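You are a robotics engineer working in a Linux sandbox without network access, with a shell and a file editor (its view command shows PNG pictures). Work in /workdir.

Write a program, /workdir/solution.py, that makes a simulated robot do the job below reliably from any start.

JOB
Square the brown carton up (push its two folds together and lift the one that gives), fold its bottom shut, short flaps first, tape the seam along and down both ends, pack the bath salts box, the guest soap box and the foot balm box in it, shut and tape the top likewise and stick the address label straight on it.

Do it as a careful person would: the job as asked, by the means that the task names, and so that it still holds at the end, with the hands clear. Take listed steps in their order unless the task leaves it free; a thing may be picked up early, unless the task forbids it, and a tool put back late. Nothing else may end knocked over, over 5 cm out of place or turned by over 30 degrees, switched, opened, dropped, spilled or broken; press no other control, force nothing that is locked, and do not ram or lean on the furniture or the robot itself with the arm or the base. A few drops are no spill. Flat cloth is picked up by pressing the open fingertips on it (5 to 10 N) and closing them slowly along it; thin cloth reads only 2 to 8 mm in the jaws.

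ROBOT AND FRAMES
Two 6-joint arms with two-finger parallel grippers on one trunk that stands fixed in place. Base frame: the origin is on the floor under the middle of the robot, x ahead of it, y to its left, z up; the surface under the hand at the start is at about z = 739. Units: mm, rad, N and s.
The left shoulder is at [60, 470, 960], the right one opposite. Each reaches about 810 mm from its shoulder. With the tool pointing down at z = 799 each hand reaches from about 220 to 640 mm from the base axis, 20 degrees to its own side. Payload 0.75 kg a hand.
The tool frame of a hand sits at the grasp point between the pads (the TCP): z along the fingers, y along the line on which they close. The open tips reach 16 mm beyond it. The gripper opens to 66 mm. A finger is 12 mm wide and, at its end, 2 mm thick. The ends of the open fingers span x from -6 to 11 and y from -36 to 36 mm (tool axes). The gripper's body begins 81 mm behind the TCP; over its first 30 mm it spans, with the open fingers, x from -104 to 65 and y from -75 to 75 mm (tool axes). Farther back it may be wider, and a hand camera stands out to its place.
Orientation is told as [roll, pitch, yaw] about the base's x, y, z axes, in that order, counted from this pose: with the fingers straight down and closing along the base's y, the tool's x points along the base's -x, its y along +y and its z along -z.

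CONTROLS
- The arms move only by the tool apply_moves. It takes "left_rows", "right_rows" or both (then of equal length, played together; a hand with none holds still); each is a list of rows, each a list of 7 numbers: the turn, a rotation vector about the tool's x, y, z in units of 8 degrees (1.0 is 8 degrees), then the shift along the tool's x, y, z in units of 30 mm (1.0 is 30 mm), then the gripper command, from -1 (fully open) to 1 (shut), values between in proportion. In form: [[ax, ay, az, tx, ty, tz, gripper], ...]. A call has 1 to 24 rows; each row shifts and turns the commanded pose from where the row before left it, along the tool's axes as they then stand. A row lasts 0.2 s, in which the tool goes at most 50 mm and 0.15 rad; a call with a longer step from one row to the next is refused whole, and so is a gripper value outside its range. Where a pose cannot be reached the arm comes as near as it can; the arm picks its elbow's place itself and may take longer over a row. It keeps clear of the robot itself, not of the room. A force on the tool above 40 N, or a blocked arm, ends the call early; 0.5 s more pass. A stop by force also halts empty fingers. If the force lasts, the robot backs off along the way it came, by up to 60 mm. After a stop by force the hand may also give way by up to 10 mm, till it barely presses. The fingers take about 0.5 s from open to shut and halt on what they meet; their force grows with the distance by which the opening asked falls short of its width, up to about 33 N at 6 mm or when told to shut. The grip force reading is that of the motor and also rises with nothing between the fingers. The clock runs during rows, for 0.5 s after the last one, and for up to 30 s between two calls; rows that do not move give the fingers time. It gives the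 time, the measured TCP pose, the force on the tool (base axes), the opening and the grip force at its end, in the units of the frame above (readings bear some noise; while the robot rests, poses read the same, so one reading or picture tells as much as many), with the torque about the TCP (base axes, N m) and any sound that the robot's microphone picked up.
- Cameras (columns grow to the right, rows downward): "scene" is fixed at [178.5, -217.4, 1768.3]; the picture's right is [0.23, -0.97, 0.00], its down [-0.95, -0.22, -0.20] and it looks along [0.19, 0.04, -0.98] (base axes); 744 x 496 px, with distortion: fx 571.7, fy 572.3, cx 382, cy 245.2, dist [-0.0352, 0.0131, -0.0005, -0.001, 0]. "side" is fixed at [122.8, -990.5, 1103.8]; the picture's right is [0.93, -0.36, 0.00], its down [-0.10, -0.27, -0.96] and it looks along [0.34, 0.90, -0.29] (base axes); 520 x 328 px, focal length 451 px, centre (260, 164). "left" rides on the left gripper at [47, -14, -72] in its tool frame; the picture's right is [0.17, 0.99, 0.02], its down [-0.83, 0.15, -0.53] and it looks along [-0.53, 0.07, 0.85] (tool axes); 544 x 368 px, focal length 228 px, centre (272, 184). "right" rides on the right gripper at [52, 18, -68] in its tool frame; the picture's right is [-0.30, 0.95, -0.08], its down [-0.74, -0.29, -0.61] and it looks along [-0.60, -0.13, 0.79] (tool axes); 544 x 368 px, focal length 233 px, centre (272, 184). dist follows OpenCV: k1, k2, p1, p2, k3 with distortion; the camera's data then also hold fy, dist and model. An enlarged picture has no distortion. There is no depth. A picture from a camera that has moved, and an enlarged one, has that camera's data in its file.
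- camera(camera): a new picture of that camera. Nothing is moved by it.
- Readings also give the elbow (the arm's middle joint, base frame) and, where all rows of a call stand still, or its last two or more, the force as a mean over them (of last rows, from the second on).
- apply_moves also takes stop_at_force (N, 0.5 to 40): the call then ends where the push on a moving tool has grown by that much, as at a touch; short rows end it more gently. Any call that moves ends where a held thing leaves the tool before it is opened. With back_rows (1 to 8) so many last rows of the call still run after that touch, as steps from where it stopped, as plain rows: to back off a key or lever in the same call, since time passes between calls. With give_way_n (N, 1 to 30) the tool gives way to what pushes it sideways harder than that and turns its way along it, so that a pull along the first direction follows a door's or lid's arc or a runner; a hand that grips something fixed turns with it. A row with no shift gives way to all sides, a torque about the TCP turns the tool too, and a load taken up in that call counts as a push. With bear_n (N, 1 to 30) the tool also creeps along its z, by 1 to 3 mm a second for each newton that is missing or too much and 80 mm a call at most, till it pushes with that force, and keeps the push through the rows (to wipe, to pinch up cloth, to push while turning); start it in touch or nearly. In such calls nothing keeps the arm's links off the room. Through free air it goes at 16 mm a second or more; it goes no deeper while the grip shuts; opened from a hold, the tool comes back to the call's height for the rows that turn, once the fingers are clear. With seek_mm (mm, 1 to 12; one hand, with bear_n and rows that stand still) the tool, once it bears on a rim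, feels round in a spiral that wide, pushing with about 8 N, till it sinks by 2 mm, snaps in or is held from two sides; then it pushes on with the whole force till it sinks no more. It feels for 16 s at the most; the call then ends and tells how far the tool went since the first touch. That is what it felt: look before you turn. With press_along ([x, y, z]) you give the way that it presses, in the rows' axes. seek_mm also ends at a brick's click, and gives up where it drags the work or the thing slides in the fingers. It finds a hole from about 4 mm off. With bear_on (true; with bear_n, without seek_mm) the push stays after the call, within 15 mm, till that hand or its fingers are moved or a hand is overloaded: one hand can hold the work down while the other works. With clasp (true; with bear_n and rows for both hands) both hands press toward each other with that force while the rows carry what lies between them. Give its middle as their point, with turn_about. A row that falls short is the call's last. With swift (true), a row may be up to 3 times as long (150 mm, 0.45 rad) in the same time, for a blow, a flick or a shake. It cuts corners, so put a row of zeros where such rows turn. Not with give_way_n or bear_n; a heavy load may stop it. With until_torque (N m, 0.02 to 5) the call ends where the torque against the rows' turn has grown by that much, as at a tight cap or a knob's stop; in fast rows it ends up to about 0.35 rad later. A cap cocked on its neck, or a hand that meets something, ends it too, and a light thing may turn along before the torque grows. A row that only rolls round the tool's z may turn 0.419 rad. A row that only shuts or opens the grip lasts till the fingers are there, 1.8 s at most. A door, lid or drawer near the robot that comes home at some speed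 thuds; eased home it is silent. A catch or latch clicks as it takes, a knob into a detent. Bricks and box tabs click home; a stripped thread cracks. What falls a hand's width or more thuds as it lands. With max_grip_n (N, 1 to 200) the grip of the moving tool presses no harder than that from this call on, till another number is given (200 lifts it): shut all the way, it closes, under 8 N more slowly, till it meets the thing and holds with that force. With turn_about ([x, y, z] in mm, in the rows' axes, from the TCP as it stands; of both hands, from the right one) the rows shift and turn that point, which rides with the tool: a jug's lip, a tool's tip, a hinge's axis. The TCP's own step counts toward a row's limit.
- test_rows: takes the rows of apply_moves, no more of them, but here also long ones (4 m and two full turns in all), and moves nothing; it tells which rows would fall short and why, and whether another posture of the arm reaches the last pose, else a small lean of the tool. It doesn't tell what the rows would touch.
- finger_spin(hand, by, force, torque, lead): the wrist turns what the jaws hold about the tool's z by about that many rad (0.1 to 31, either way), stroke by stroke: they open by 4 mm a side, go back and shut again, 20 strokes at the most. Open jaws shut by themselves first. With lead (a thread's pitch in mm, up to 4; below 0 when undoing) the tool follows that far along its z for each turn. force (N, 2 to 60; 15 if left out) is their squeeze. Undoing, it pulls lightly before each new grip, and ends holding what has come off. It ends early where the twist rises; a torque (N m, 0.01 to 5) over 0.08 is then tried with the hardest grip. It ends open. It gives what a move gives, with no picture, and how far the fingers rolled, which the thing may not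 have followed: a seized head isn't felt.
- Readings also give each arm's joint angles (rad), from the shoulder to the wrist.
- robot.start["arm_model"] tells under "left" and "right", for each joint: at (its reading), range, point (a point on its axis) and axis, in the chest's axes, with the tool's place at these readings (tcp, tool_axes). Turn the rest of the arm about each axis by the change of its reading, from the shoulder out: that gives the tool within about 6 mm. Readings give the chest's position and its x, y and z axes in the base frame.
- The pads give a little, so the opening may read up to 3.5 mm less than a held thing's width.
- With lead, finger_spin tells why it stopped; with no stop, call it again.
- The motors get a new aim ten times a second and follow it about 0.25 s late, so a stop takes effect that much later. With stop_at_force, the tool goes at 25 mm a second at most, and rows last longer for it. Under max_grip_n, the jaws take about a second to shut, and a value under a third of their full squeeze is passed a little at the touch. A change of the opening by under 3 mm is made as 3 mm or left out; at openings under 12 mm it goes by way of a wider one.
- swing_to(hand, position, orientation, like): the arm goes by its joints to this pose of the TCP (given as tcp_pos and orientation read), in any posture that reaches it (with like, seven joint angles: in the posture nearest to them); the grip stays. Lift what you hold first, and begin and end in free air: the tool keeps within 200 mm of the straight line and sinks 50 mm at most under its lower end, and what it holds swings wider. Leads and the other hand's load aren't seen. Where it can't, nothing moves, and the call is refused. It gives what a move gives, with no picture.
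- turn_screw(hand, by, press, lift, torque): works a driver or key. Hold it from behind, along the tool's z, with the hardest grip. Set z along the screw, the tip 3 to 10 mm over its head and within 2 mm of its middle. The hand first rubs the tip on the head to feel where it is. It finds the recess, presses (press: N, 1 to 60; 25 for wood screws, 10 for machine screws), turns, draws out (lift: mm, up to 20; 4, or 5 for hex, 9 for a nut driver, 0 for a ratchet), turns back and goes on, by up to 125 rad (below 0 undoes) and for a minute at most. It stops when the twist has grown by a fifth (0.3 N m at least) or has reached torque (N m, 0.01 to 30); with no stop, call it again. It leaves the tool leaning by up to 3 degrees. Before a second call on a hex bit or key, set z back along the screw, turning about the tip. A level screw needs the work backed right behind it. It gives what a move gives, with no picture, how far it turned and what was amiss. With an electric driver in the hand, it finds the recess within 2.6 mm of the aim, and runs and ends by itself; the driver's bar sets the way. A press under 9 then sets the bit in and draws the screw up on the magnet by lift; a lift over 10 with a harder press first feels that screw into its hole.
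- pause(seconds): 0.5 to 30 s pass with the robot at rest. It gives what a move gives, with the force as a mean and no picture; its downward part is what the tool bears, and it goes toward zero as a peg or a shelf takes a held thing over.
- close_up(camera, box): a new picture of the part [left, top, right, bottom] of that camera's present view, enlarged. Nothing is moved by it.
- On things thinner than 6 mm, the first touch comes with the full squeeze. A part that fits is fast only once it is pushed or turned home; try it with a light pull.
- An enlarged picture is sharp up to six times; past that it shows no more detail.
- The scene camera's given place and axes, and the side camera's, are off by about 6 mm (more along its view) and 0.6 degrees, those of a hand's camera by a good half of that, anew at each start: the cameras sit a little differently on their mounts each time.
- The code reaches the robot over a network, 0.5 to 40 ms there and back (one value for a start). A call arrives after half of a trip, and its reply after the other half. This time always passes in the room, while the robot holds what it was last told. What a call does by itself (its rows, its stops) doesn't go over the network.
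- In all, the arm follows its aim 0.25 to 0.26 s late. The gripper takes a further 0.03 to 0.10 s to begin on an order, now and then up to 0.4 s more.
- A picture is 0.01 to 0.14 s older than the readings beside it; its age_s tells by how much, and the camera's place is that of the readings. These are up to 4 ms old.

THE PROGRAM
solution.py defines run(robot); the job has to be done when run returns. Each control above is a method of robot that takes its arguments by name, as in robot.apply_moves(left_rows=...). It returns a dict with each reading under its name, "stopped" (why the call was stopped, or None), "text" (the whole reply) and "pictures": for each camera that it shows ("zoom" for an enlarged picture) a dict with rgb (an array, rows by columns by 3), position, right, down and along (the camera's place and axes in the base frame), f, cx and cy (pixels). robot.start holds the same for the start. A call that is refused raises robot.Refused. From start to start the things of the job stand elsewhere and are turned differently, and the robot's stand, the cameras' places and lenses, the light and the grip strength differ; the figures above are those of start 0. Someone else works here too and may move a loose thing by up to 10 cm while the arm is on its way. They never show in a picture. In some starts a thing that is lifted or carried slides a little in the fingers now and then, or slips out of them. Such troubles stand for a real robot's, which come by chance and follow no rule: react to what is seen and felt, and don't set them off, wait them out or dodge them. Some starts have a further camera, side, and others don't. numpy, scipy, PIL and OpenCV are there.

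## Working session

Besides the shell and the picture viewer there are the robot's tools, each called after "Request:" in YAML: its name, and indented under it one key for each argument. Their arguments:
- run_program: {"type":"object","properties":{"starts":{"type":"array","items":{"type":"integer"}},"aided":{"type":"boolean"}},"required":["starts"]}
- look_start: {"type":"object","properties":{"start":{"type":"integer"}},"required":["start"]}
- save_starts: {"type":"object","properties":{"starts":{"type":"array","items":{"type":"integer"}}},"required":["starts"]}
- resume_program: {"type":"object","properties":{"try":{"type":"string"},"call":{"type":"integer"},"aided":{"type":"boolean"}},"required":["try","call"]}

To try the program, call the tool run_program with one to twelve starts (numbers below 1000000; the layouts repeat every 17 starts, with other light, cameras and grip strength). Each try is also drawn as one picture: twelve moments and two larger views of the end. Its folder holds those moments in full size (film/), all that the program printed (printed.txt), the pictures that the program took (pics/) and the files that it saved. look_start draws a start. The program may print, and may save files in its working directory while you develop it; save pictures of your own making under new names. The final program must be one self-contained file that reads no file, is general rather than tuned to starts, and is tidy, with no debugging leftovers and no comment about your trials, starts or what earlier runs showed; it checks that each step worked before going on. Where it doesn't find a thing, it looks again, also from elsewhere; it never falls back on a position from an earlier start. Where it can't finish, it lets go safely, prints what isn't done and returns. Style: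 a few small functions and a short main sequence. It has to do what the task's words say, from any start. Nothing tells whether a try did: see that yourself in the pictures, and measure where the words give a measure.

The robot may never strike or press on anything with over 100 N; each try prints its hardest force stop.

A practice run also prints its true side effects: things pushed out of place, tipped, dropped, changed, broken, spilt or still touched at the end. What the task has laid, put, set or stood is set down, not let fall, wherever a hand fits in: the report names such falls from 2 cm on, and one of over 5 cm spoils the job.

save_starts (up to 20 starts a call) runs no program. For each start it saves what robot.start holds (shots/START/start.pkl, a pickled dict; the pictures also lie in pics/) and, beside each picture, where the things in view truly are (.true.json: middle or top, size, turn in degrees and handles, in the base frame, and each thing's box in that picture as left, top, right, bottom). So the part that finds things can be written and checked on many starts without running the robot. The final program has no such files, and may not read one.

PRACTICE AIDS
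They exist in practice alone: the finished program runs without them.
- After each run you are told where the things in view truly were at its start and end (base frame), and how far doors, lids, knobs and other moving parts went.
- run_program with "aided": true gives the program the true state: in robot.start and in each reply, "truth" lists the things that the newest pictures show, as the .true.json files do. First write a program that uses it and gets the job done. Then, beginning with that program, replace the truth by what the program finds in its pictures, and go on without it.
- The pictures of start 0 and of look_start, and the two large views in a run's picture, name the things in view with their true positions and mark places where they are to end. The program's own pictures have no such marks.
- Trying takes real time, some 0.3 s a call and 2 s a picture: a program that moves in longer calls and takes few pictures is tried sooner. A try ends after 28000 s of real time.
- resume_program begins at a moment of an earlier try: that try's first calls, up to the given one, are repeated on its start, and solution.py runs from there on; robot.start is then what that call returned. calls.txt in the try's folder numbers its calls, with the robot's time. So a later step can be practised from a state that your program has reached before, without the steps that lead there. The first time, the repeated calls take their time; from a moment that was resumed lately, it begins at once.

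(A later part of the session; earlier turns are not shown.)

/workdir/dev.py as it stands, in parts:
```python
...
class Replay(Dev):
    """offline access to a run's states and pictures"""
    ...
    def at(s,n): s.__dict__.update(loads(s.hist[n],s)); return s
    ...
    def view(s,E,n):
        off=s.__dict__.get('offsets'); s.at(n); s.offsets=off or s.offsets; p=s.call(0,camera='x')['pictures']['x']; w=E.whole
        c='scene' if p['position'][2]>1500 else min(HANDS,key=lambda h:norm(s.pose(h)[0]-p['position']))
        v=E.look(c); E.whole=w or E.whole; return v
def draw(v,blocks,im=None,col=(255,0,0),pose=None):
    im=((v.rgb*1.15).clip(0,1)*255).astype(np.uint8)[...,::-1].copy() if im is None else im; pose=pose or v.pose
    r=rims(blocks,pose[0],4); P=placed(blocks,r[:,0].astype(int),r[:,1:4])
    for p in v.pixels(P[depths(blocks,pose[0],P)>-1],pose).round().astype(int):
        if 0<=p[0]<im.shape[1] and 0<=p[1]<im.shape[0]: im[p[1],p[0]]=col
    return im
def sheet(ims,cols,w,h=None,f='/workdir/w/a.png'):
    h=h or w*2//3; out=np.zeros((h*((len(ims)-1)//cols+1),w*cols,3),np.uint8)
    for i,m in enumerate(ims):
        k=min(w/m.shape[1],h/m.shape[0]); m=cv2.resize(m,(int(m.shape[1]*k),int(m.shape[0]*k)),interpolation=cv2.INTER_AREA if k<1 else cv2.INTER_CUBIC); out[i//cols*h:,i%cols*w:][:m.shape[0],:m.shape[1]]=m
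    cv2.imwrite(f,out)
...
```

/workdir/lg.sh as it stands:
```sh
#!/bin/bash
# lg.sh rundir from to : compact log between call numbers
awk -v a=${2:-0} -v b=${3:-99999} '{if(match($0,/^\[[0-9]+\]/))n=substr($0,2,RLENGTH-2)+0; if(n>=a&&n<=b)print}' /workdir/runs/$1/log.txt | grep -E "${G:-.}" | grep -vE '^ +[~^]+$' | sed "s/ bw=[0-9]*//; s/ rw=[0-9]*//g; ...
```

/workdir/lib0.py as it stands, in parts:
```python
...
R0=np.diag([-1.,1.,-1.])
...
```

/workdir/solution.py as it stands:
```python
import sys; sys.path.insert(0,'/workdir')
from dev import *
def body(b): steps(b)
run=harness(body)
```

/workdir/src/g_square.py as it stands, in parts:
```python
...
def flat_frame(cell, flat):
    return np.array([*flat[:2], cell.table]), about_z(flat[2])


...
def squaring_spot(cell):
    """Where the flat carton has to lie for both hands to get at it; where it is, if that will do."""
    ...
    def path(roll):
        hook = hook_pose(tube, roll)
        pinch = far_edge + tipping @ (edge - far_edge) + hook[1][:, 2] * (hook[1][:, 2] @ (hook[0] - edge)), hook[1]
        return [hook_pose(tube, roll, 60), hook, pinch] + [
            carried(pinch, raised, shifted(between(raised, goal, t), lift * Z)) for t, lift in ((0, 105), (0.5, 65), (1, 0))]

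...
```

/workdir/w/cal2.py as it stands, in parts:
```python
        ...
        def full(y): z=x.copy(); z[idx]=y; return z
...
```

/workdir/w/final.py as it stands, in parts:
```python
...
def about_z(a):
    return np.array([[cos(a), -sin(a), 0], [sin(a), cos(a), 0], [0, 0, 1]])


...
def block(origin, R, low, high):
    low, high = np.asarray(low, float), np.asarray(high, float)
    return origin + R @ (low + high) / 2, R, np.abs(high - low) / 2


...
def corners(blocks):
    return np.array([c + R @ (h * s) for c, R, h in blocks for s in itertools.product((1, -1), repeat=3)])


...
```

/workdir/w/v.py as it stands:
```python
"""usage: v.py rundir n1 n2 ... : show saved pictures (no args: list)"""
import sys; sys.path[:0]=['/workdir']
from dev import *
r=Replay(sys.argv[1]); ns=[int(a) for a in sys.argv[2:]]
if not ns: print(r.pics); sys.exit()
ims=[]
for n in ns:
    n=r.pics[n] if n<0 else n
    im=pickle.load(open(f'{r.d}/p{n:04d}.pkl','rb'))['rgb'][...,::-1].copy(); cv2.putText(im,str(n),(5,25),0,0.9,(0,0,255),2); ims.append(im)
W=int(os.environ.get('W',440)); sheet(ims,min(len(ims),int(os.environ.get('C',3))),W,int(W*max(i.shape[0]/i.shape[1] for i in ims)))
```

View /workdir/w/a.png

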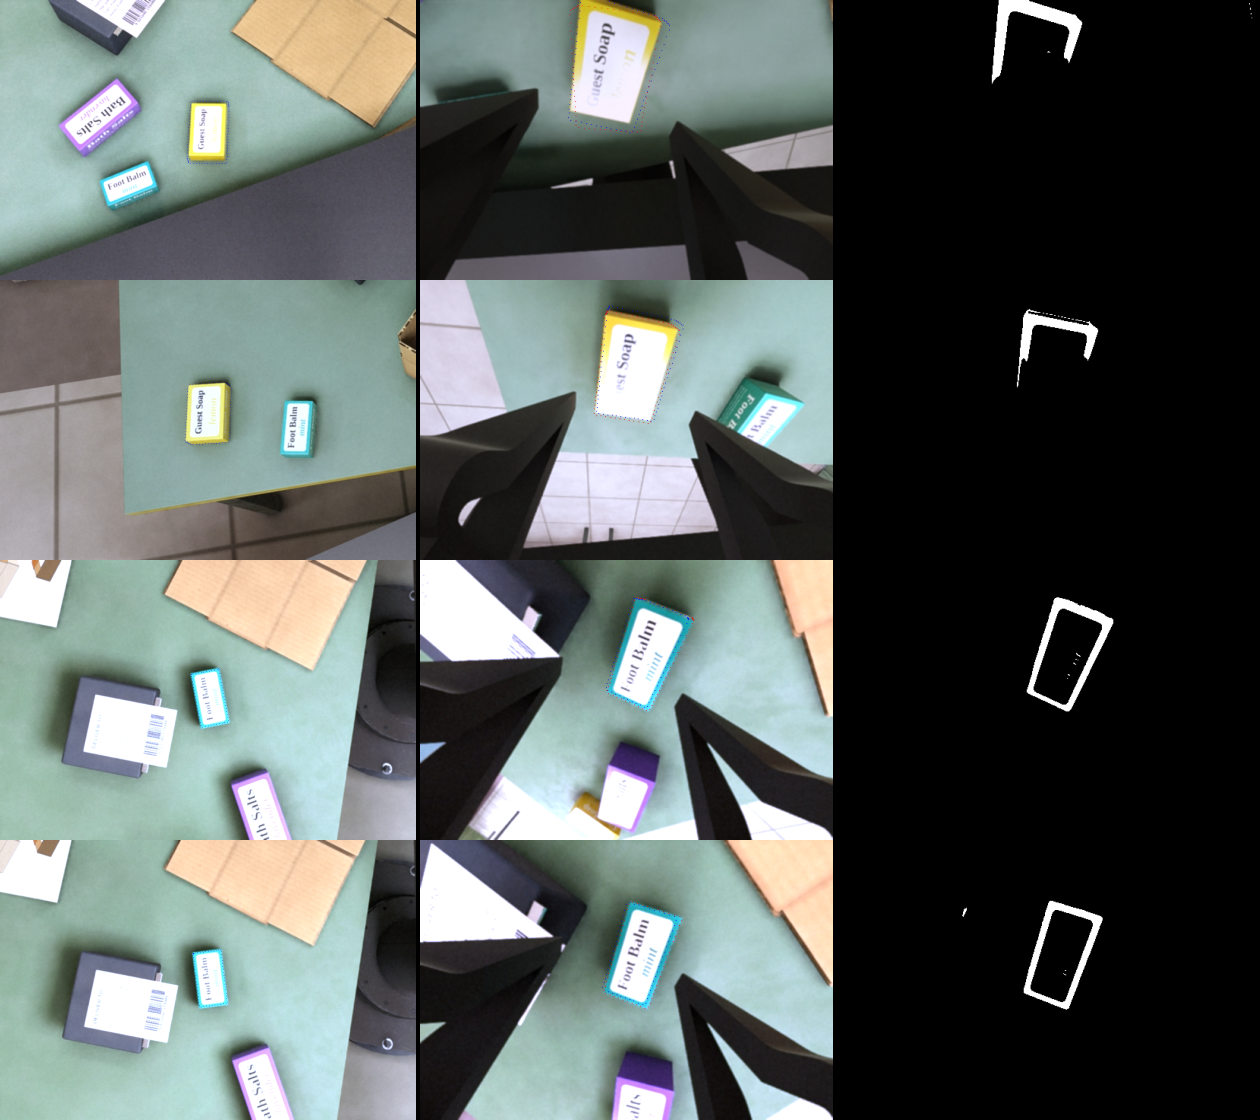

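```bash
cd /workdir && cat w/h.py; python3 w/h.py 097_start19 53 78 l
```

```text
"""usage: h.py rundir from to [hand]"""
import sys; sys.path[:0]=['/workdir']
from dev import *
np.set_printoptions(precision=0)
r=Replay(sys.argv[1])
for n in range(int(sys.argv[2]),int(sys.argv[3])+1):
    if n not in r.hist or n in r.pics: continue
    r.at(n)
    for h in HANDS:
        if len(sys.argv)<5 or h[0]==sys.argv[4]: print(n,h[0],r.tips(h).round().astype(int),'e',(r.pose(h)[0]-r.aim[h][0]).round().astype(int),round(norm(rotvec(r.pose(h)[1].T@r.aim[h][1]))),'F',np.round(r.now[h+'_force']).astype(int),'q',r.joints(h).round().astype(int),'w',r.width(h))
54 l [305  58 810] e [-3  1 -3] 0 F [-4  5  1] q [ -59   34   86    0   60 -148] w 65.9
56 l [305  56 774] e [-2  3 -2] 1 F [-1  3  2] q [ -59   38   86    0   57 -147] w 65.9
57 l [309  51 777] e [-1  2 -1] 0 F [-4  6  1] q [ -59   38   85    0   56 -147] w 65.9
58 l [308  52 776] e [ 0  1 -2] 0 F [ 2 -2  0] q [ -59   38   85    0   56 -147] w 65.9
59 l [307  53 743] e [-1  0 -1] 0 F [ 0 -1  2] q [ -59   42   86    0   52 -147] w 65.9
60 l [306  55 741] e [-2  2 -3] 0 F [0 0 4] q [ -59   42   86    0   52 -147] w 54.4
61 l [306  55 850] e [-2  2 -5] 1 F [ 0  0 -5] q [ -59   31   83    0   67 -147] w 54.4
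62 l [380 322 853] e [ 0  2 -1] 0 F [0 0 1] q [-25  10 116   0  54 -25] w 54.4
63 l [380 321 758] e [0 1 0] 0 F [1 0 0] q [-25  23 119   0  38 -25] w 54.4
64 l [380 321 744] e [0 1 2] 0 F [-3  1 11] q [-25  25 119   0  35 -25] w 54.8
65 l [381 321 744] e [1 1 2] 0 F [ 1 -1  1] q [-25  25 119   0  35 -24] w 65.9
66 l [378 323 829] e [-2  3 -3] 0 F [ 1  1 -4] q [-25  13 117   0  50 -25] w 65.9
68 l [468  32 817] e [-2  2 -2] 0 F [-7  9  0] q [ -53   53   51   17   69 -160] w 65.9
70 l [465  30 781] e [-2  1 -1] 0 F [ 1 -2  2] q [ -53   55   53   18   65 -162] w 65.9
71 l [466  29 780] e [-3  1 -2] 0 F [-7  8  1] q [ -53   56   52   18   65 -161] w 65.9
72 l [465  30 749] e [-2  1 -1] 0 F [ 2 -1  2] q [ -53   58   54   18   61 -163] w 65.9
73 l [466  30 748] e [-2  1 -3] 0 F [-6  9  2] q [ -53   59   53   18   62 -162] w 65.9
74 l [468  29 749] e [-1  1 -2] 0 F [ 3 -3  2] q [ -53   59   52   19   62 -162] w 46.2
75 l [468  29 844] e [0 0 0] 0 F [-4  6 -1] q [ -53   52   48   17   73 -159] w 17.8
76 l [468  28 844] e [0 0 0] 0 F [ 5 -7  1] q [ -53   52   48   17   73 -159] w 65.9
77 l [ 298  639 1015] e [-161  610  171] 103 F [4 3 2] q [ 36 -12 109  -1  83  36] w 65.9
78 l [ 298  639 1014] e [-2 -1 -6] 1 F [4 3 1] q [ 36 -12 109  -1  83  36] w 65.9
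```

```bash
cd /workdir && cat dry.py; cat sub.py; for s in 21 23 25 28 29 32; do echo "## $s"; G="dragged|probe|lifted" W=150 ./lg.sh 097_start$s 45 | head -5; done
```

```text
"""dry run of solution.py on an ideal robot with blind (stubbed) vision. usage: dry.py  (resume state)  |  import: mock(cell)"""
import sys,os,re,pickle,inspect; sys.path.insert(0,'/workdir'); os.makedirs('/workdir/w/dry',exist_ok=True); os.chdir('/workdir/w/dry')
import dev
from dev import *
class FV:
    pose=(np.array([200,-200,1700.]),np.eye(3)); hiding=[]
    def mask(s,c): return 0
dev.fit=lambda sc,guess,*a,**k:(np.array(guess,float),np.ones(4))
_pin,_sl=dev.pin_ledge,dev.see_lying
dev.pin_ledge=lambda c,a:c.move([pin_pose(flat_frame(c,c.flat),a,0,h) for h in (45,4)])
dev.see_lying=lambda c,angles,f:_sl(c,[19] if len(angles)>1 else angles,f)
dev.tape_shows=lambda *a:np.ones(3); dev.tape_shows.dbg=np.ones(1)
dev.patches=lambda *a:[]
dev.flap_angle=lambda v,c,s:c.flaps[s]
dev.Eyes.look=dev.Eyes.around=lambda *a,**k:FV()
class Mock:
    Refused=ValueError
    def __init__(s,c):
        s.c=c; s.now=dict(c.now); s.aim=dict(c.sent); s.q={h:c.joints(h)-c.offsets[h] for h in HANDS}; s.bad={}; s.t=0; s.hold=2.5
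        dev.find_box=lambda v,name,floor:c.solids[name][0]; dev.refind_box=lambda v,n,b,f:b; dev.find_gun=lambda v,t:c.gun; dev.find_label=lambda v,h:c.label if h<c.table+80 else (np.r_[label_spot(c.carton)[0][:2],h],c.carton.axes)
    def flag(s,kind,val):
        st=[f'{f.function}:{f.lineno}' for f in inspect.stack(0) if '/src/' in f.filename and 'b_arms' not in f.filename or f.function=='body'][:2]
        k=(kind,'<'.join(st)); s.bad[k]=min(s.bad.get(k,999),val)
    def apply_moves(s,**kw):
        for i in range(max(len(kw.get(h+'_rows',[])) for h in HANDS)):
            s.t+=.2
            for h in HANDS:
                if h+'_rows' not in kw: continue
                p,R=s.aim[h]; r=np.array(kw[h+'_rows'][i]); assert norm(r[:3])*8<=8.6 and norm(r[3:6])*30<=50
                s.aim[h]=p,R=p+R@r[3:6]*30,R@turn(r[:3],8); q=nearest(h,(p,R),s.q[h])
                if q is None: s.flag(h+' far',598-norm(p-200*R[:,2]-SHOULDER[h]))
                else:
                    s.q[h]=q; room=min(*(q-LIMITS[:,0]),*(LIMITS[:,1]-q))
                    if room<0: s.flag(h+' j%d'%(1+np.argmin(np.minimum(q-LIMITS[:,0],LIMITS[:,1]-q))),room)
                q=np.radians(s.q[h]*([-1,1,1,-1,1,-1] if h=='left' else 1)); w=33*(1-r[6])
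                fs=[f.function for f in inspect.stack(0)] if w<1 else []
                if w<1: w=50 if 'pick_box' in fs else 21 if 'pick_gun' in fs else s.now[h+'_grip_width'] if s.now[h+'_grip_width'] in(50,21) else 2.5
                s.now.update({h+'_tcp_pos':list(p),h+'_orientation':list(Rotation.from_matrix(R@DOWN).as_euler('xyz')),h+'_grip_width':w,h+'_joint angles':list(np.insert(q,2,0))})
                if i%2==0 and r[:6].any():
                    B=hand_blocks(h,(p,R),w); o=HANDS[h=='left']
                    g=gap(B,hand_blocks(o,s.aim[o],s.now[o+'_grip_width']))
                    if g<int(os.environ.get('AA',7)): s.flag('arm-arm',g)
                    for k,b in s.c.solids.items():
                        g=gap(B[8:] if k in BOXES or k=='gun' else B,b)
                        if g<(16 if k=='trunk' else -21 if k=='carton' and h=='right' and p[1]<-60 else -6 if k=='feeder' and abs(R[2,1])>.7 else 3): s.flag(h+' '+k,g)
        return {**s.now,'t':s.t,'text':'t: heard: rip, snap','stopped':None}
    def pause(s,seconds): s.t+=seconds; return {**s.now,'t':s.t,'text':'t:','stopped':None}
    def swing_to(s,**k): return s.pause(0)
    def report(s): return '; '.join(f'{k[0]} {v:.0f} {k[1]}' for k,v in s.bad.items())
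def go(b):
    n=b.n; b.robot=Mock(b); b.zoom=b.snap=b.save=lambda *a,**k:None; b.truth={}; err=''
    try: solution.body(b)
    except Failed as e:
        tb=e.__traceback__; fs=[]
        while tb: fs.append(tb); tb=tb.tb_next
        err='FAILED '+str(e)+' '+'<'.join(f'{f.tb_frame.f_code.co_name}:{f.tb_lineno}' for f in fs[:-4:-1]); L=fs[-1].tb_frame.f_locals
        if 'goals' in L:
            for h,p in as_paths(L['left'],L['right']).items():
                q=L['goals'][h][0]
                for i,x in enumerate(p):
                    q=None if q is None else nearest(h,x,q)
                    if q is None or leeway(q)<0: err+=f' {h}[{i}] {None if q is None else q.round()} {stretch(h,x):.0f}'; break
    except Exception: err=traceback.format_exc()[-700:]
    if os.environ.get('ALL'): print(open('log.txt').read())
    return 't=%.0f calls=%d '%(b.robot.t,b.n-n)+b.robot.report()+' '+err
def layout(k):
    b=Dev.__new__(Dev); b.__dict__.update(pickle.load(open('/workdir/w/cells.pkl','rb'))[k].__dict__); b.eyes.arms=b; b.gun_home=b.gun
    b.n=1; b.log=open('log.txt','w'); return f'{k}: '+go(b)
if __name__=='__main__':
    import solution, multiprocessing
    m=re.search(r"harness\(body,\('(\w+)',(\d+)\)",open('/workdir/solution.py').read())
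    if m and len(sys.argv)<2: print(go(Dev(None,(m[1],int(m[2])))))
    else:
        for r in multiprocessing.Pool(2).imap(layout,[int(a) for a in sys.argv[1:]] or range(17)): print(r)
def sub(f,a,b):
    f='/workdir/src/'+f+'.py' if '.' not in f else f
    s=open(f).read(); assert s.count(a)==1,(f,a[:60],s.count(a)); open(f,'w').write(s.replace(a,b))
def fun(f,name,new):
    """replace a top-level function (or method if name starts with spaces)"""
    import re
    f='/workdir/src/'+f+'.py'; s=open(f).read(); ind=name[:len(name)-len(name.lstrip())]
    m=re.search(r'^%sdef %s\(.*?(?=^ {0,%d}\S|\Z)'%(ind,name.strip(),len(ind)),s,re.S|re.M); assert m,name
    m2=re.compile(r'^ {0,%d}\S'%len(ind),re.M).search(s,s.index('\n',m.start())); end=m2.start() if m2 else len(s)
    tail=s[m.start():end]; tail=tail[len(tail.rstrip('\n')):]
    open(f,'w').write(s[:m.start()]+(new.strip('\n')+tail if new else '')+s[end:])
## 21
[84] dragged [490 -170 -120] [489 -174 -119] lw=2
[94] probe 0 [-27 -113 10] [489 -174 -119]
[102] probe -1 [-28 -115 9] [491 -179 -121]
[107] probe -3 [-27 -121 4] [496 -189 -121]
## 23
[57] probe 0 [-25 -120 4] [455 -106 -100]
[66] lifted [459 -103 -99] 20 lw=20 | [457 -111 748 -100 0]
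## 25
[59] dragged [510 -50 -75] [502 -59 -74] lw=2 | [504 -57 741 -74 0]
[75] dragged [510 -50 -75] [506 -57 -74] lw=2 | [508 -54 741 -74 0]
[93] dragged [510 -50 -75] [513 -51 -73] lw=2 | [515 -48 741 -73 0]
[100] probe 0 [-23 -121 8] [513 -51 -73]
[105] probe -1 [-25 -125 3] [517 -56 -73]
## 28
[83] dragged [470 -240 -105] [403 -240 -91] lw=2 | [404 -246 732 -91 0]
[98] dragged [470 -240 -105] [426 -240 -84] lw=2 | [428 -244 732 -85 0]
[113] dragged [470 -240 -105] [467 -242 -99] lw=2 | [471 -247 732 -100 0]
[129] dragged [470 -240 -105] [462 -239 -103] lw=2 | [465 -245 732 -103 0]
[137] dragged [470 -240 -105] [466 -238 -102] lw=2 | [469 -243 732 -103 0]
## 29
[67] dragged [450 -50 -100] [457 -51 -89] lw=2
[78] dragged [450 -50 -100] [454 -53 -92] lw=2
[89] dragged [450 -50 -100] [449 -56 -95] lw=2
[101] dragged [450 -50 -100] [453 -53 -99] lw=2
## 32
[64] dragged [460 -190 -95] [413 -197 -92] lw=2 | [417 -199 732 -94 0]
[79] dragged [460 -190 -95] [429 -193 -90] lw=2 | [433 -195 732 -91 0]
[97] dragged [460 -190 -95] [439 -193 -89] lw=2 | [443 -194 732 -90 0]
[109] dragged [460 -190 -95] [445 -191 -91] lw=2 | [449 -193 732 -92 0]
[119] dragged [460 -190 -95] [446 -194 -92] lw=2 | [450 -196 732 -93 0]
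```

```bash
cd /workdir && cat w/t.py; cat src/j_flip.py src/l_label.py
```

```text
import sys; sys.path.insert(0,'/workdir')
import dev; from dev import *
ob=dev.best
def nb(o,m,e,w):
    c=ob(o,m,e,w); M=np.array(list(m(c))); print(c,{i:round(v) for i,v in enumerate(M) if v<12},end=' '); return c
dev.best=nb
for k,c in pickle.load(open('/workdir/w/cells.pkl','rb')).items() if 0 else enumerate([pickle.load(open('/workdir/w/cells.pkl','rb'))[k] for k in range(17)]):
    c.solids['trunk']=TRUNK; print(k,end=' ')
    for u in 0,1:
        try: find_workplace(c,u)
        except Failed: print('FAIL',end=' ')
    print()


# ---------------------------------------------------------------- turning the carton over

PIVOT, CLASP = -30, 6


def clasp_poses(middle, yaw, angle=0, off=0):
    """Shut fingertips nearly square on both end walls. They roll with the carton, the left ones less, as its weight helps."""
    reach = (LONG / 2 + CARD + 1 + off) * heading(yaw)
    return (tips_at(middle - reach, leaning(heading(yaw - 12), 84, np.interp(angle, [0, 50, 140, 180], [-70, -20, -20, 20]))),
            tips_at(middle + reach, leaning(heading(yaw + 169), 82, 170 - angle)))


def carry(cell, steps):
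    """Clasp the carton at the first of some places (middle, yaw, roll), take it through the others and let go."""
    left, right = zip(*(clasp_poses(*step) for step in steps))
    cell.arrive(*clasp_poses(*steps[0], 9))
    cell.move(left[0], right[0], speed=40)
    cell.push = {"left": CLASP * heading(steps[0][1]), "right": -CLASP * heading(steps[0][1])}
    cell.trace = lambda i: [(np.array(T[1:4]) @ (cell.tips("left") - T[0]), np.array(T[1:4]) @ (cell.tips("right") - T[0]), bearing(T[1]), 57 * T[1][2], "roll", bearing([T[3][2], -T[3] @ heading(steps[0][1] + 90)])) for T in [tcarton(cell)]][0]  # DEV
    cell.move(list(left), list(right), speed=80)
    cell.push = {h: 0 * Z for h in HANDS}
    cell.move(left[-1], right[-1], rest=1)
    cell.move(*clasp_poses(*steps[-1], 9), speed=60)


def turn_over(cell):
    """Carry the carton to the workplace by its upper half, take it again lower down and roll it over."""
    cell.workplace = find_workplace(cell, upright=True)
    clear_boxes(cell, working_room(cell))
    cell.park()
    old, yaw = see_standing(cell), cell.workplace[2]
    moved, new = standing(cell, *cell.workplace), standing(cell, *cell.workplace, 90, (0,) * 4 + (90,) * 4)
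    across = [(carton.at(0, 0, height), carton.yaw, 0) for carton, height in ((old, 25), (old, 40), (moved, 40), (moved, 23))]
    over = ([(moved.at(0, 0, PIVOT), yaw, 0)] + [(moved.at(0, 0, PIVOT + 55), yaw, angle) for angle in np.linspace(0, 180, 7)]
            + [(new.at(0, 0, -PIVOT), yaw, 180)])
    begin, end = (old.at(0, 0, 120), old.yaw, 0, 18), (new.at(0, 0, 190), yaw, 180, 24)
    cell.reach(*map(list, zip(*(clasp_poses(*step) for step in [begin] + across + over))), left_width=0, right_width=0)
    carry(cell, across)
    carry(cell, over)
    cell.move(*clasp_poses(*end))
    cell.carton = new


# ---------------------------------------------------------------- the label

def label_grasp(label, askew, roll, back, up, dip):
    """One finger over and one under the label's free end, which bends up with them."""
    R = label[1] @ about_y(dip)
    return tips_at(label[0] + label[1] @ [-19 - back, 0, up] - 24 * R[:, 0], R @ leaning(heading(askew), 90, roll))


def label_spot(carton):
    return carton.at(0, 24, HALF_HEIGHT[0] + CARD / 2), carton.axes


def label_paths(label, spot, askew, roll, dip):
    """The left hand's ways to draw the label off the feeder and to lay it down, far end first."""
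    low = -24 * sin(dip)
    return ([label_grasp(label, askew, roll, *step, dip) for step in ((28, 60), (28, low), (1, low), (0, 0), (25, 25), (45, 110))],
            [label_grasp(spot, askew, roll, *step) for step in ((0, 110, 0), (-15, 65, 24), (-5, 25, 26), (0, 2, 28), (38, 20, 28), (60, 70, 28))])


def plan_label(cell):
    def margins(paths):
        for path in paths:
            yield 592 - max(stretch("left", pose) for pose in path)
            yield from cell.margins("left", path, cell.obstacles("feeder"), 36)
        yield gap(hand_blocks("left", paths[0][1], 36), TRUNK) - 10

    return best((label_paths(cell.label, label_spot(cell.carton), askew, roll, dip)
                 for dip in (20, 30) for askew in (-30, -38, -20, -46) for roll in (90, -90)), margins, 10, "handle the label")


def dab_pose(carton, *place):
    middle, axes = label_spot(carton)
    return tips_at(middle + axes @ place, axes @ leaning(heading(110), 24))


def draw_forward(cell, distance):
    """Slide the shut carton toward the right shoulder under the fingertips."""
    path = [tips_at(cell.carton.at(0, -40 - y, HALF_HEIGHT[0] + z), cell.carton.axes @ leaning(Y, 0))
            for y, z in ((0, 50), (0, 0), (distance, 0), (distance, 50))]
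    cell.reach(right=path, right_width=0, height=950)
    cell.move(right=path[1], speed=60)
    cell.bear("right", 7)
    cell.move(right=path[2], speed=50)
    cell.bear("right", 0)
    cell.move(right=path[3])
    cell.park()
    cell.carton = cell.carton._replace(middle=cell.carton.at(0, -distance, 0))


def take_label(cell):
    """Draw the label off the feeder and hold it over the carton. Gives the way down, for how it sits in the fingers."""
    for _ in range(8):
        cell.park()
        cell.see_label(cell.label[0], 200)
        carton = see_standing(cell)
        take, lay = plan_label(cell)
        room = gap(hand_blocks("left", take[1], 36), carton.blocks())
        if room < 8:
            draw_forward(cell, 25 - room)
            continue
        cell.reach(take, left_width=36, height=980)
        seen = find_label(cell.eyes.around(cell.label[0], 120), cell.label[0][2])
        if seen is not None and norm(seen[0] - cell.label[0]) < 4:
            cell.arrive(take[1])
            cell.track(take[2], speed=50)
            cell.grip["left"] = 1
            cell.move(take[3], speed=15, rest=4)
            cell.move(take[4:], speed=60)
            cell.reach(lay, height=980)
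            cell.settle(lay[0])
            middle, axes = shifted(label_spot(carton), 103 * Z)
            seen = find_label(cell.eyes.around(middle, 110), middle[2])
            cell.say("label", seen and (axes.T @ (seen[0] - middle), rotvec(axes.T @ seen[1])[2]))  # DEV
            if seen is not None:
                return [carried(carried(lay[0], seen, (middle, axes)), lay[0], pose) for pose in lay]
    raise Failed("the label could not be taken")


def stick_label(cell):
    """Lay the label along the seam, hold it down while the fingers draw back from its glue, and press it on all over."""
    lay = take_label(cell)
    cell.arrive(lay[:2], speed=80)
    cell.track(lay[2:4], speed=50)
    hold = [dab_pose(cell.carton, 25, 0, z) for z in (60, 0)]
    dabs = [dab_pose(cell.carton, x, y, z) for x in (0, 40, -40) for y in (0, -24, 24) for z in (25, -5, -5, -5, 25)]
    cell.reach(right=hold + dabs, right_width=0, height=950)
    cell.move(right=hold, speed=60)
    cell.bear("right", 6)
    cell.grip["left"] = 0.5
    cell.shift(7 * Z, rest=3)
    cell.move(lay[4:], speed=50)
    cell.park("left")
    cell.bear("right", 0)
    cell.move(right=hold[:1] + dabs, speed=70)
    cell.park()
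    middle, axes = label_spot(see_standing(cell))
    seen = cell.seek("address label", lambda view: find_label(view, middle[2]), middle, 150)
    cell.say("label lies", axes.T @ (seen[0] - middle), rotvec(axes.T @ seen[1])[2])  # DEV
    if norm(seen[0] - middle) > 40 or norm(rotvec(axes.T @ seen[1])) > 8:
        raise Failed("the label does not lie straight on the carton")
```

```bash
cd /workdir && for s in 21 25 29 32; do echo "## $s"; G="^\[" W=130 ./lg.sh 097_start$s 45 | tail -n +6 | head -16; done; python3 w/v.py 097_start32 | tail -c 100; python3 w/h.py 097_start32 65 79
```

```text
## 21
[111] held lw=2 | [502 -190 743 -119 0]
[111] l tips [408 -102 746] e [6 -4 12] F [-3 6 11] w 0
[111] r tips [385 -355 856] e [-2 -1 -1] F [-5 -1 0] w 65
[116] i].__name__,b.workplace if i in(1,3) else '')
[116] END t 196 real 202
## 25
[105] probe -1 [-25 -125 3] [517 -56 -73]
[108] held lw=2 | [519 -57 741 -71 0]
[108] l tips [386 -71 743] e [-1 -6 12] F [-4 6 13] w 0
[108] r tips [564 -247 853] e [-1 0 -1] F [0 0 -3] w 65
[129] dragged [510 -50 -75] [521 -58 -71] lw=2 | [523 -55 741 -72 0]
[139] dragged [510 -50 -75] [522 -57 -71] lw=2
[149] dragged [510 -50 -75] [522 -58 -72] lw=2
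[167] dragged [510 -50 -75] [519 -54 -73] lw=2 | [521 -51 741 -73 0]
[184] dragged [510 -50 -75] [519 -53 -73] lw=2
[200] dragged [510 -50 -75] [520 -52 -73] lw=2 | [522 -49 741 -74 0]
[219] dragged [510 -50 -75] [515 -54 -74] lw=2 | [517 -51 741 -74 0]
[235] dragged [510 -50 -75] [518 -51 -74] lw=2 | [520 -48 741 -74 0]
[252] dragged [510 -50 -75] [517 -52 -74] lw=2
[252] Traceback (most recent call last):
[252] END t 342 real 347
## 29
[101] ~~~~~^^^
[101] END t 156 real 174
## 32
[119] dragged [460 -190 -95] [446 -194 -92] lw=2 | [450 -196 732 -93 0]
[135] dragged [460 -190 -95] [448 -194 -92] lw=2 | [452 -196 732 -93 0]
[147] dragged [460 -190 -95] [451 -192 -91] lw=2 | [455 -194 732 -93 0]
[157] dragged [460 -190 -95] [450 -192 -92] lw=2
[165] dragged [460 -190 -95] [450 -192 -92] lw=2
[165] Traceback (most recent call last):
[165] END t 236 real 263
, 29, 31, 33, 35, 38, 41, 43, 45, 47, 48, 49, 50, 51, 63, 64, 79, 97, 109, 119, 135, 147, 157, 165]
65 l [338 -94 828] e [-1 -1 -3] 0 F [ 0 -1 -4] q [-64  45  66   0  43   0] w 0.0
65 r [ 421 -306  779] e [ 2 -3 -3] 1 F [-4 -2  3] q [ 25  25 109   0  45   0] w 0.0
66 l [338 -94 828] e [-1 -1 -3] 0 F [ 1 -1 -4] q [-64  45  66   0  43   0] w 0.0
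66 r [ 418 -304  780] e [ 0 -1 -2] 0 F [-4 -2  1] q [ 25  26 109   0  46   0] w 0.0
67 l [338 -94 828] e [-1 -1 -3] 0 F [ 1  0 -4] q [-64  45  66   0  43   0] w 0.0
67 r [ 419 -303  752] e [1 0 0] 0 F [0 0 2] q [ 25  29 109   0  42   0] w 0.0
68 l [338 -94 828] e [-1 -1 -3] 0 F [ 0  0 -4] q [-64  45  66   0  43   0] w 0.0
68 r [ 419 -302  742] e [0 0 0] 0 F [-2 -1 10] q [ 25  31 109   0  40   0] w 0.0
69 l [338 -94 828] e [-1 -1 -3] 0 F [ 0 -1 -4] q [-64  45  66   0  43   0] w 0.0
69 r [ 419 -302  742] e [0 0 0] 0 F [-2 -1 10] q [ 25  31 109   0  40   0] w 0.0
70 l [338 -94 828] e [-1 -1 -3] 0 F [ 0 -2 -4] q [-64  45  66   0  43   0] w 0.0
70 r [ 444 -296  742] e [0 0 0] 0 F [-8 -3  8] q [ 24  34 103   0  43   1] w 0.0
71 l [338 -94 828] e [-1 -1 -3] 0 F [ 0  0 -3] q [-64  45  66   0  43   0] w 0.0
71 r [ 464 -294  742] e [0 0 0] 0 F [-7 -2  7] q [24 37 97  0 46  0] w 0.0
72 l [338 -94 828] e [-1 -1 -3] 0 F [ 0 -1 -4] q [-64  45  66   0  43   0] w 0.0
72 r [ 468 -293  742] e [0 0 0] 0 F [0 1 5] q [24 37 97  0 45  0] w 0.0
73 l [338 -94 828] e [-1 -1 -3] 0 F [ 0  0 -4] q [-64  45  66   0  43   0] w 0.0
73 r [ 467 -295  742] e [0 0 0] 0 F [3 2 5] q [23 36 98  0 45  0] w 0.0
74 l [338 -94 828] e [-1 -1 -3] 0 F [ 0 -1 -3] q [-64  45  66   0  43   0] w 0.0
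74 r [ 467 -295  742] e [0 0 0] 0 F [4 2 8] q [23 36 98  0 44  0] w 0.0
75 l [338 -94 828] e [-1 -1 -3] 0 F [ 0  0 -4] q [-64  45  66   0  43   0] w 0.0
75 r [ 465 -296  742] e [0 0 0] 0 F [4 2 2] q [23 36 98  0 45  0] w 0.0
76 l [338 -94 828] e [-1 -1 -3] 0 F [ 2 -1 -4] q [-64  45  66   0  43   0] w 0.0
76 r [ 465 -296  742] e [0 0 0] 0 F [ 3 -1 10] q [23 36 98  0 45  0] w 0.0
77 l [338 -94 828] e [-1 -1 -3] 0 F [ 1 -1 -5] q [-64  45  66   0  43   0] w 0.0
77 r [ 461 -296  741] e [0 0 0] 0 F [-2 -1  6] q [24 36 98  0 46  0] w 0.0
78 l [338 -94 828] e [-1 -1 -3] 0 F [ 1 -1 -4] q [-64  45  66   0  43   0] w 0.0
78 r [ 458 -293  807] e [-3  3 -4] 1 F [ 0  0 -4] q [24 28 97  0 56  0] w 0.0
```

```bash
cd /workdir && python3 - <<'EOF'
import sys; sys.path[:0]=['/workdir']
from dev import *
ims=[]
for d,n in (('097_start21',84),('097_start25',93),('097_start29',101),('097_start32',119),('097_start28',83),('097_start28',137)):
    r=Replay(d); r.at(n); v=r.view(r.eyes,n); ims.append(draw(v,r.solids['gun']))
sheet(ims,3,420,380)
EOF
```

```text
(no output)
```

View /workdir/w/a.png

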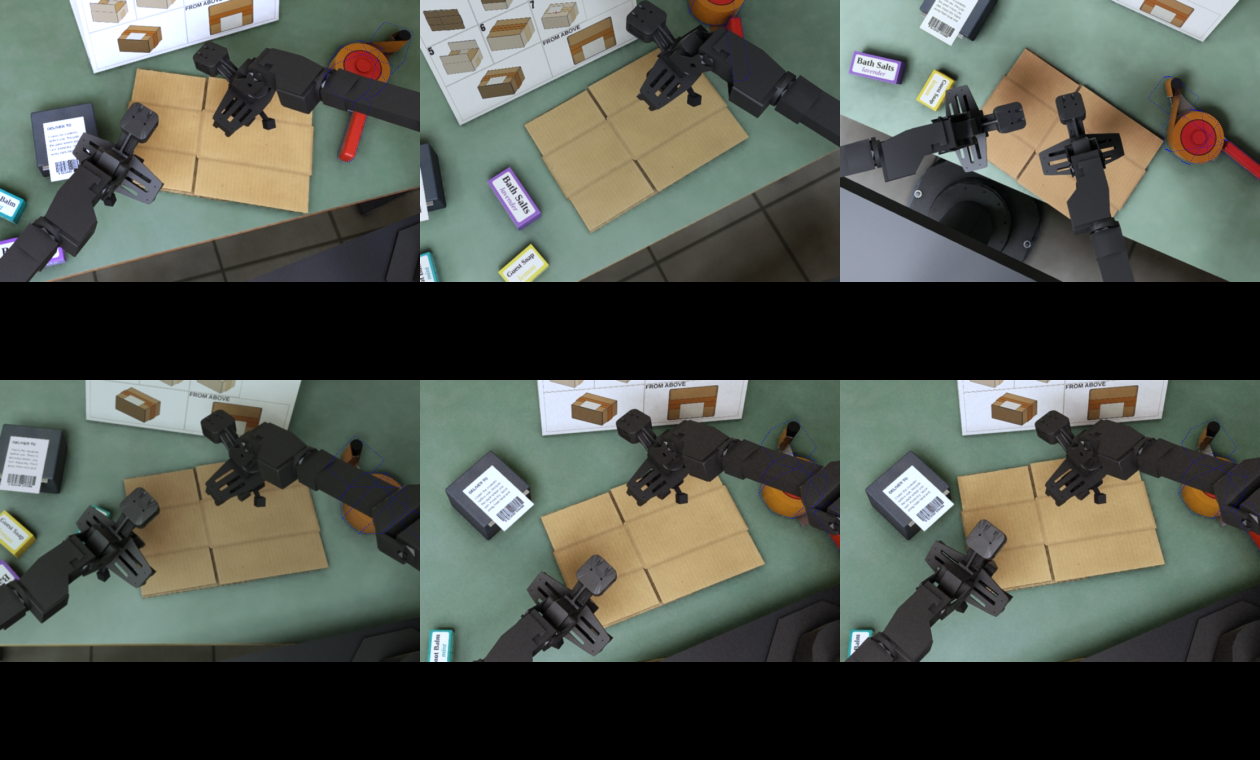

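```bash
cd /workdir
cat > w/s1.py <<'EOF'
import sys; sys.path.insert(0,'/workdir')
import dev; from dev import *
np.set_printoptions(precision=0)
ob=dev.best
def nb(o,m,e,w):
    c=ob(o,m,e,w); M=np.array(list(m(o[0]))); d=c-o[0]; print(o[0],'own',(about_z(o[0][2]).T@[*d[:2],0])[:2],round(d[2]),{N[i]:round(v) for i,v in enumerate(M) if v<10},end=' '); return c
N='edge flat pin Rj R0 R50 way hook'.split()
dev.best=nb
C=pickle.load(open('/workdir/w/cells.pkl','rb'))
ims=[]
for k in range(17):
    c=C[k]; c.solids['trunk']=TRUNK; print(k,end=' ')
    g=squaring_spot(c); print()
    im=np.full((230,330,3),255,np.uint8)
    def P(p): return np.array([135-p[...,1]/4,250-p[...,0]/4]).T.round().astype(np.int32)
    for name,bl in list(c.solids.items())+[('f',[block(*flat_frame(c,c.flat),[-110,-127,0],[260,127,14])]),('g',[block(*flat_frame(c,g),[-110,-127,0],[260,127,14])])]:
        for b in bl: cv2.polylines(im,[cv2.convexHull(P(corners([b])))],True,{'f':(0,120,200),'g':(0,180,0),'gun':(0,0,255)}.get(name,(90,90,90)))
    for inw,d in c.edges: t=np.cross(Z,inw); cv2.line(im,tuple(P(inw*d-900*t).tolist()),tuple(P(inw*d+900*t).tolist()),(255,0,0))
    cv2.putText(im,str(k),(3,20),0,.7,(0,0,0),2); ims.append(im)
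sheet(ims,5,300,210)
EOF
python3 w/s1.py
```

```text
0 [ 380. -240.  -55.] own [-9. 92.] -30 {'pin': -175, 'R0': -17, 'hook': -35} 
1 [ 407. -114.  -80.] own [ 4. 43.] 0 {'pin': -32, 'hook': 1} 
2 [ 388. -163. -116.] own [-57.  64.] 11 {'flat': -5, 'Rj': 5, 'R0': 0, 'way': -9, 'hook': -29} 
3 [ 444. -147.  -68.] own [-4.  8.] -12 {'pin': -1, 'hook': -6} 
4 [ 485. -167. -125.] own [  3. -16.] 10 {'pin': 3, 'R0': 8, 'way': 7} 
5 [ 502. -165.  -89.] own [0. 0.] 0 {} 
6 [ 452. -114. -101.] own [-5.  7.] 1 {'edge': 9} 
7 [ 434. -194.  -83.] own [-71.  25.] 8 {'flat': -3, 'pin': -4, 'way': -7, 'hook': 9} 
8 [495. -66. -76.] own [-12.  18.] 1 {'R0': -2} 
9 [ 496. -114. -115.] own [-28.   3.] 0 {'R0': -1} 
10 [ 427. -240.  -96.] own [-33.  30.] 1 {'pin': 6, 'hook': -10} 
11 [ 336. -249. -101.] own [-38. 149.] -14 {'edge': 8, 'flat': -3, 'pin': -75, 'way': -7, 'hook': -44} 
12 [442. -58. -80.] own [-3. 29.] -50 {'flat': -1, 'pin': 3, 'R0': -8, 'way': -5} 
13 [ 388. -121.  -95.] own [-36.  59.] 0 {'edge': -16, 'pin': -35, 'R0': -11, 'hook': -14} 
14 [ 498. -252. -115.] own [-12. -25.] 0 {'pin': 6} 
15 [ 371. -198. -101.] own [-23.  76.] 11 {'pin': -40, 'hook': -32} 
16 [389. -88. -74.] own [76. 42.] -11 {'pin': -52, 'hook': 4} 
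```

View /workdir/w/a.png

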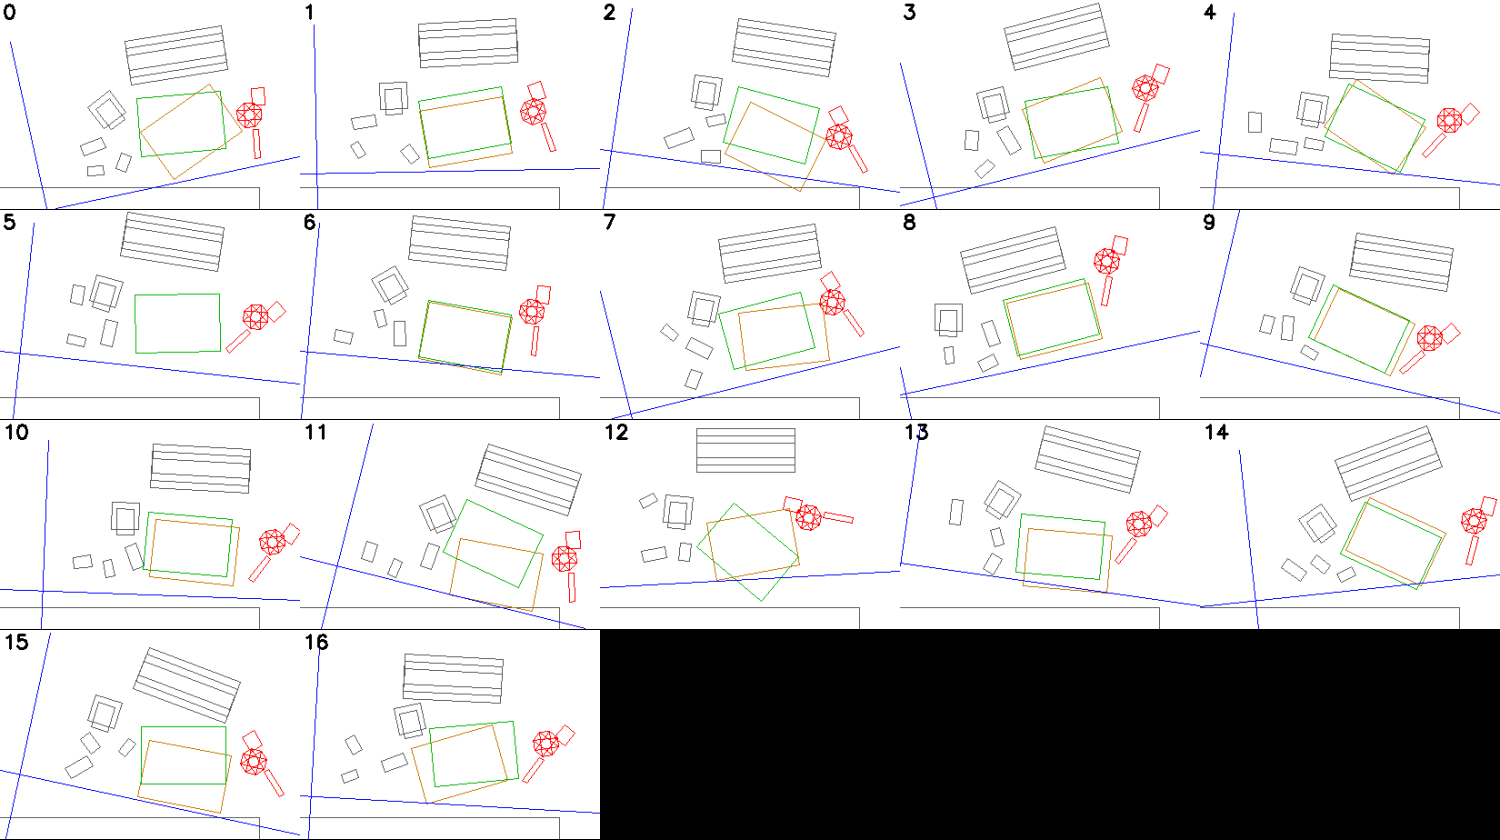

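```bash
cd /workdir && G="^\[" W=140 ./lg.sh 097_start23 84 | head -24; echo; G="^\[" W=170 ./lg.sh 097_start28 225 | head -30
```

```text
[85] == done 1 square_up (415 -185 -48)
[86] seen 1 [413 -179 -47 89 0 0 0 0] [74] [391 -192 842]
[95] seen 1 [417 -179 -46 88 0 0 0 23] [73] [413 -186 873] btf=2 lbf=24 | [355 -236 873 -48 90]
[104] seen 1 [417 -180 -46 87 0 22 0 22] [69] [413 -186 873] lbf=24 rbf=22
[110] [-1 41 -7] [1 44 -10] btf=2 lbf=110 rbf=105
[113] seen 1 [418 -182 -46 87 0 63 0 64] [81] [414 -188 873] lbf=64 rbf=61 | [356 -238 873 -48 90]
[120] 20 [1 3 -29] lbf=148 rbf=61 | [353 -237 873 -47 90]
[123] seen 1 [414 -180 -45 86 0 59 0 92] [75] [411 -187 873] lbf=97 rbf=61
[133] 20 [-0 3 -29] rbf=148 | [357 -240 873 -48 90]
[136] seen 1 [420 -183 -47 87 0 92 0 84] [66] [416 -191 873]
[139] long bbf=5 btf=2 | [369 -303 873 -23 90]
[140] seen 9 [728 -243 -106 59 90 90 90 90] [4] [402 -233 873] bbf=5 btf=2
[143] seen 2 [410 -220 -20 87 90 90 90 90] [59] [403 -232 873] | [376 -298 873 -21 90]
[150] held [-88 12 5] bbf=6 fbf=53 | [402 -341 873 -7 90]
[161] Traceback (most recent call last):
[161] END t 351 real 381

[227] seen 1 [393 -176 -55 86 0 95 0 93] [84] [395 -181 857] bbf=-6 rbf=95
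[232] long btf=8 ftf=-5 | [349 -220 857 -53 90]
[233] seen 1 [408 -171 -53 87 90 90 90 90] [80] [412 -176 856] btf=8 ftf=-5
[238] held [-82 -3 54] btf=3 | [343 -223 857 -53 90]
[255] seen 1 [403 -175 -53 87 90 90 90 90] [92] [406 -180 857] btf=3
[256] hold [-59 -18 -12] [1 -50 -0] [67]
[258] rip
[259] rip
[260] rip rip
[264] hold [-57 -18 -9] [1 -49 -1] [49]
[264] felt -0
[265] rip rip rip
[269] rip
[270] rip
[271] rip
[272] snap
[290] seen 1 [403 -175 -52 87 90 90 90 90] [83] [406 -180 857]
[291] tape [-46 -45 -45 -46 -44 -44 -45 -44 -43 -43 -42 -42 -43 -43 -43 -42 -42 -42 -42 -43 -42]
[293] tape [-39 -33 -35 -33 -31 -31 -31]
[294] tape [-54 -55 -54 -54 -25 -25 -24]
[295] shown [np.float64(1) np.float64(1) np.float64(1)]
[295] == done 2 seal 
[296] seen 1 [403 -175 -52 87 90 90 90 90] [83] [406 -180 857]
[313] STOP ["left hand out of reach approached as far as the arm can: row 8 (row 8: the arm can't take that pose from this posture; short by 5 mm and 017 rad)"]
[315] == done 3 turn_over (375 -175 -56)
[316] seen 1 [370 -176 -56 92 0 0 0 0] [91] [373 -180 783] | [435 -135 783 -56 90]
[350] seen 1 [370 -176 -56 92 0 0 0 0] [91] [373 -181 783]
[386] ~~~~~^^^
[386] END t 768 real 858
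```

```bash
cd /workdir && C=3 W=420 python3 w/v.py 097_start28 243 291 293 294 333 350
```

```text
(no output)
```

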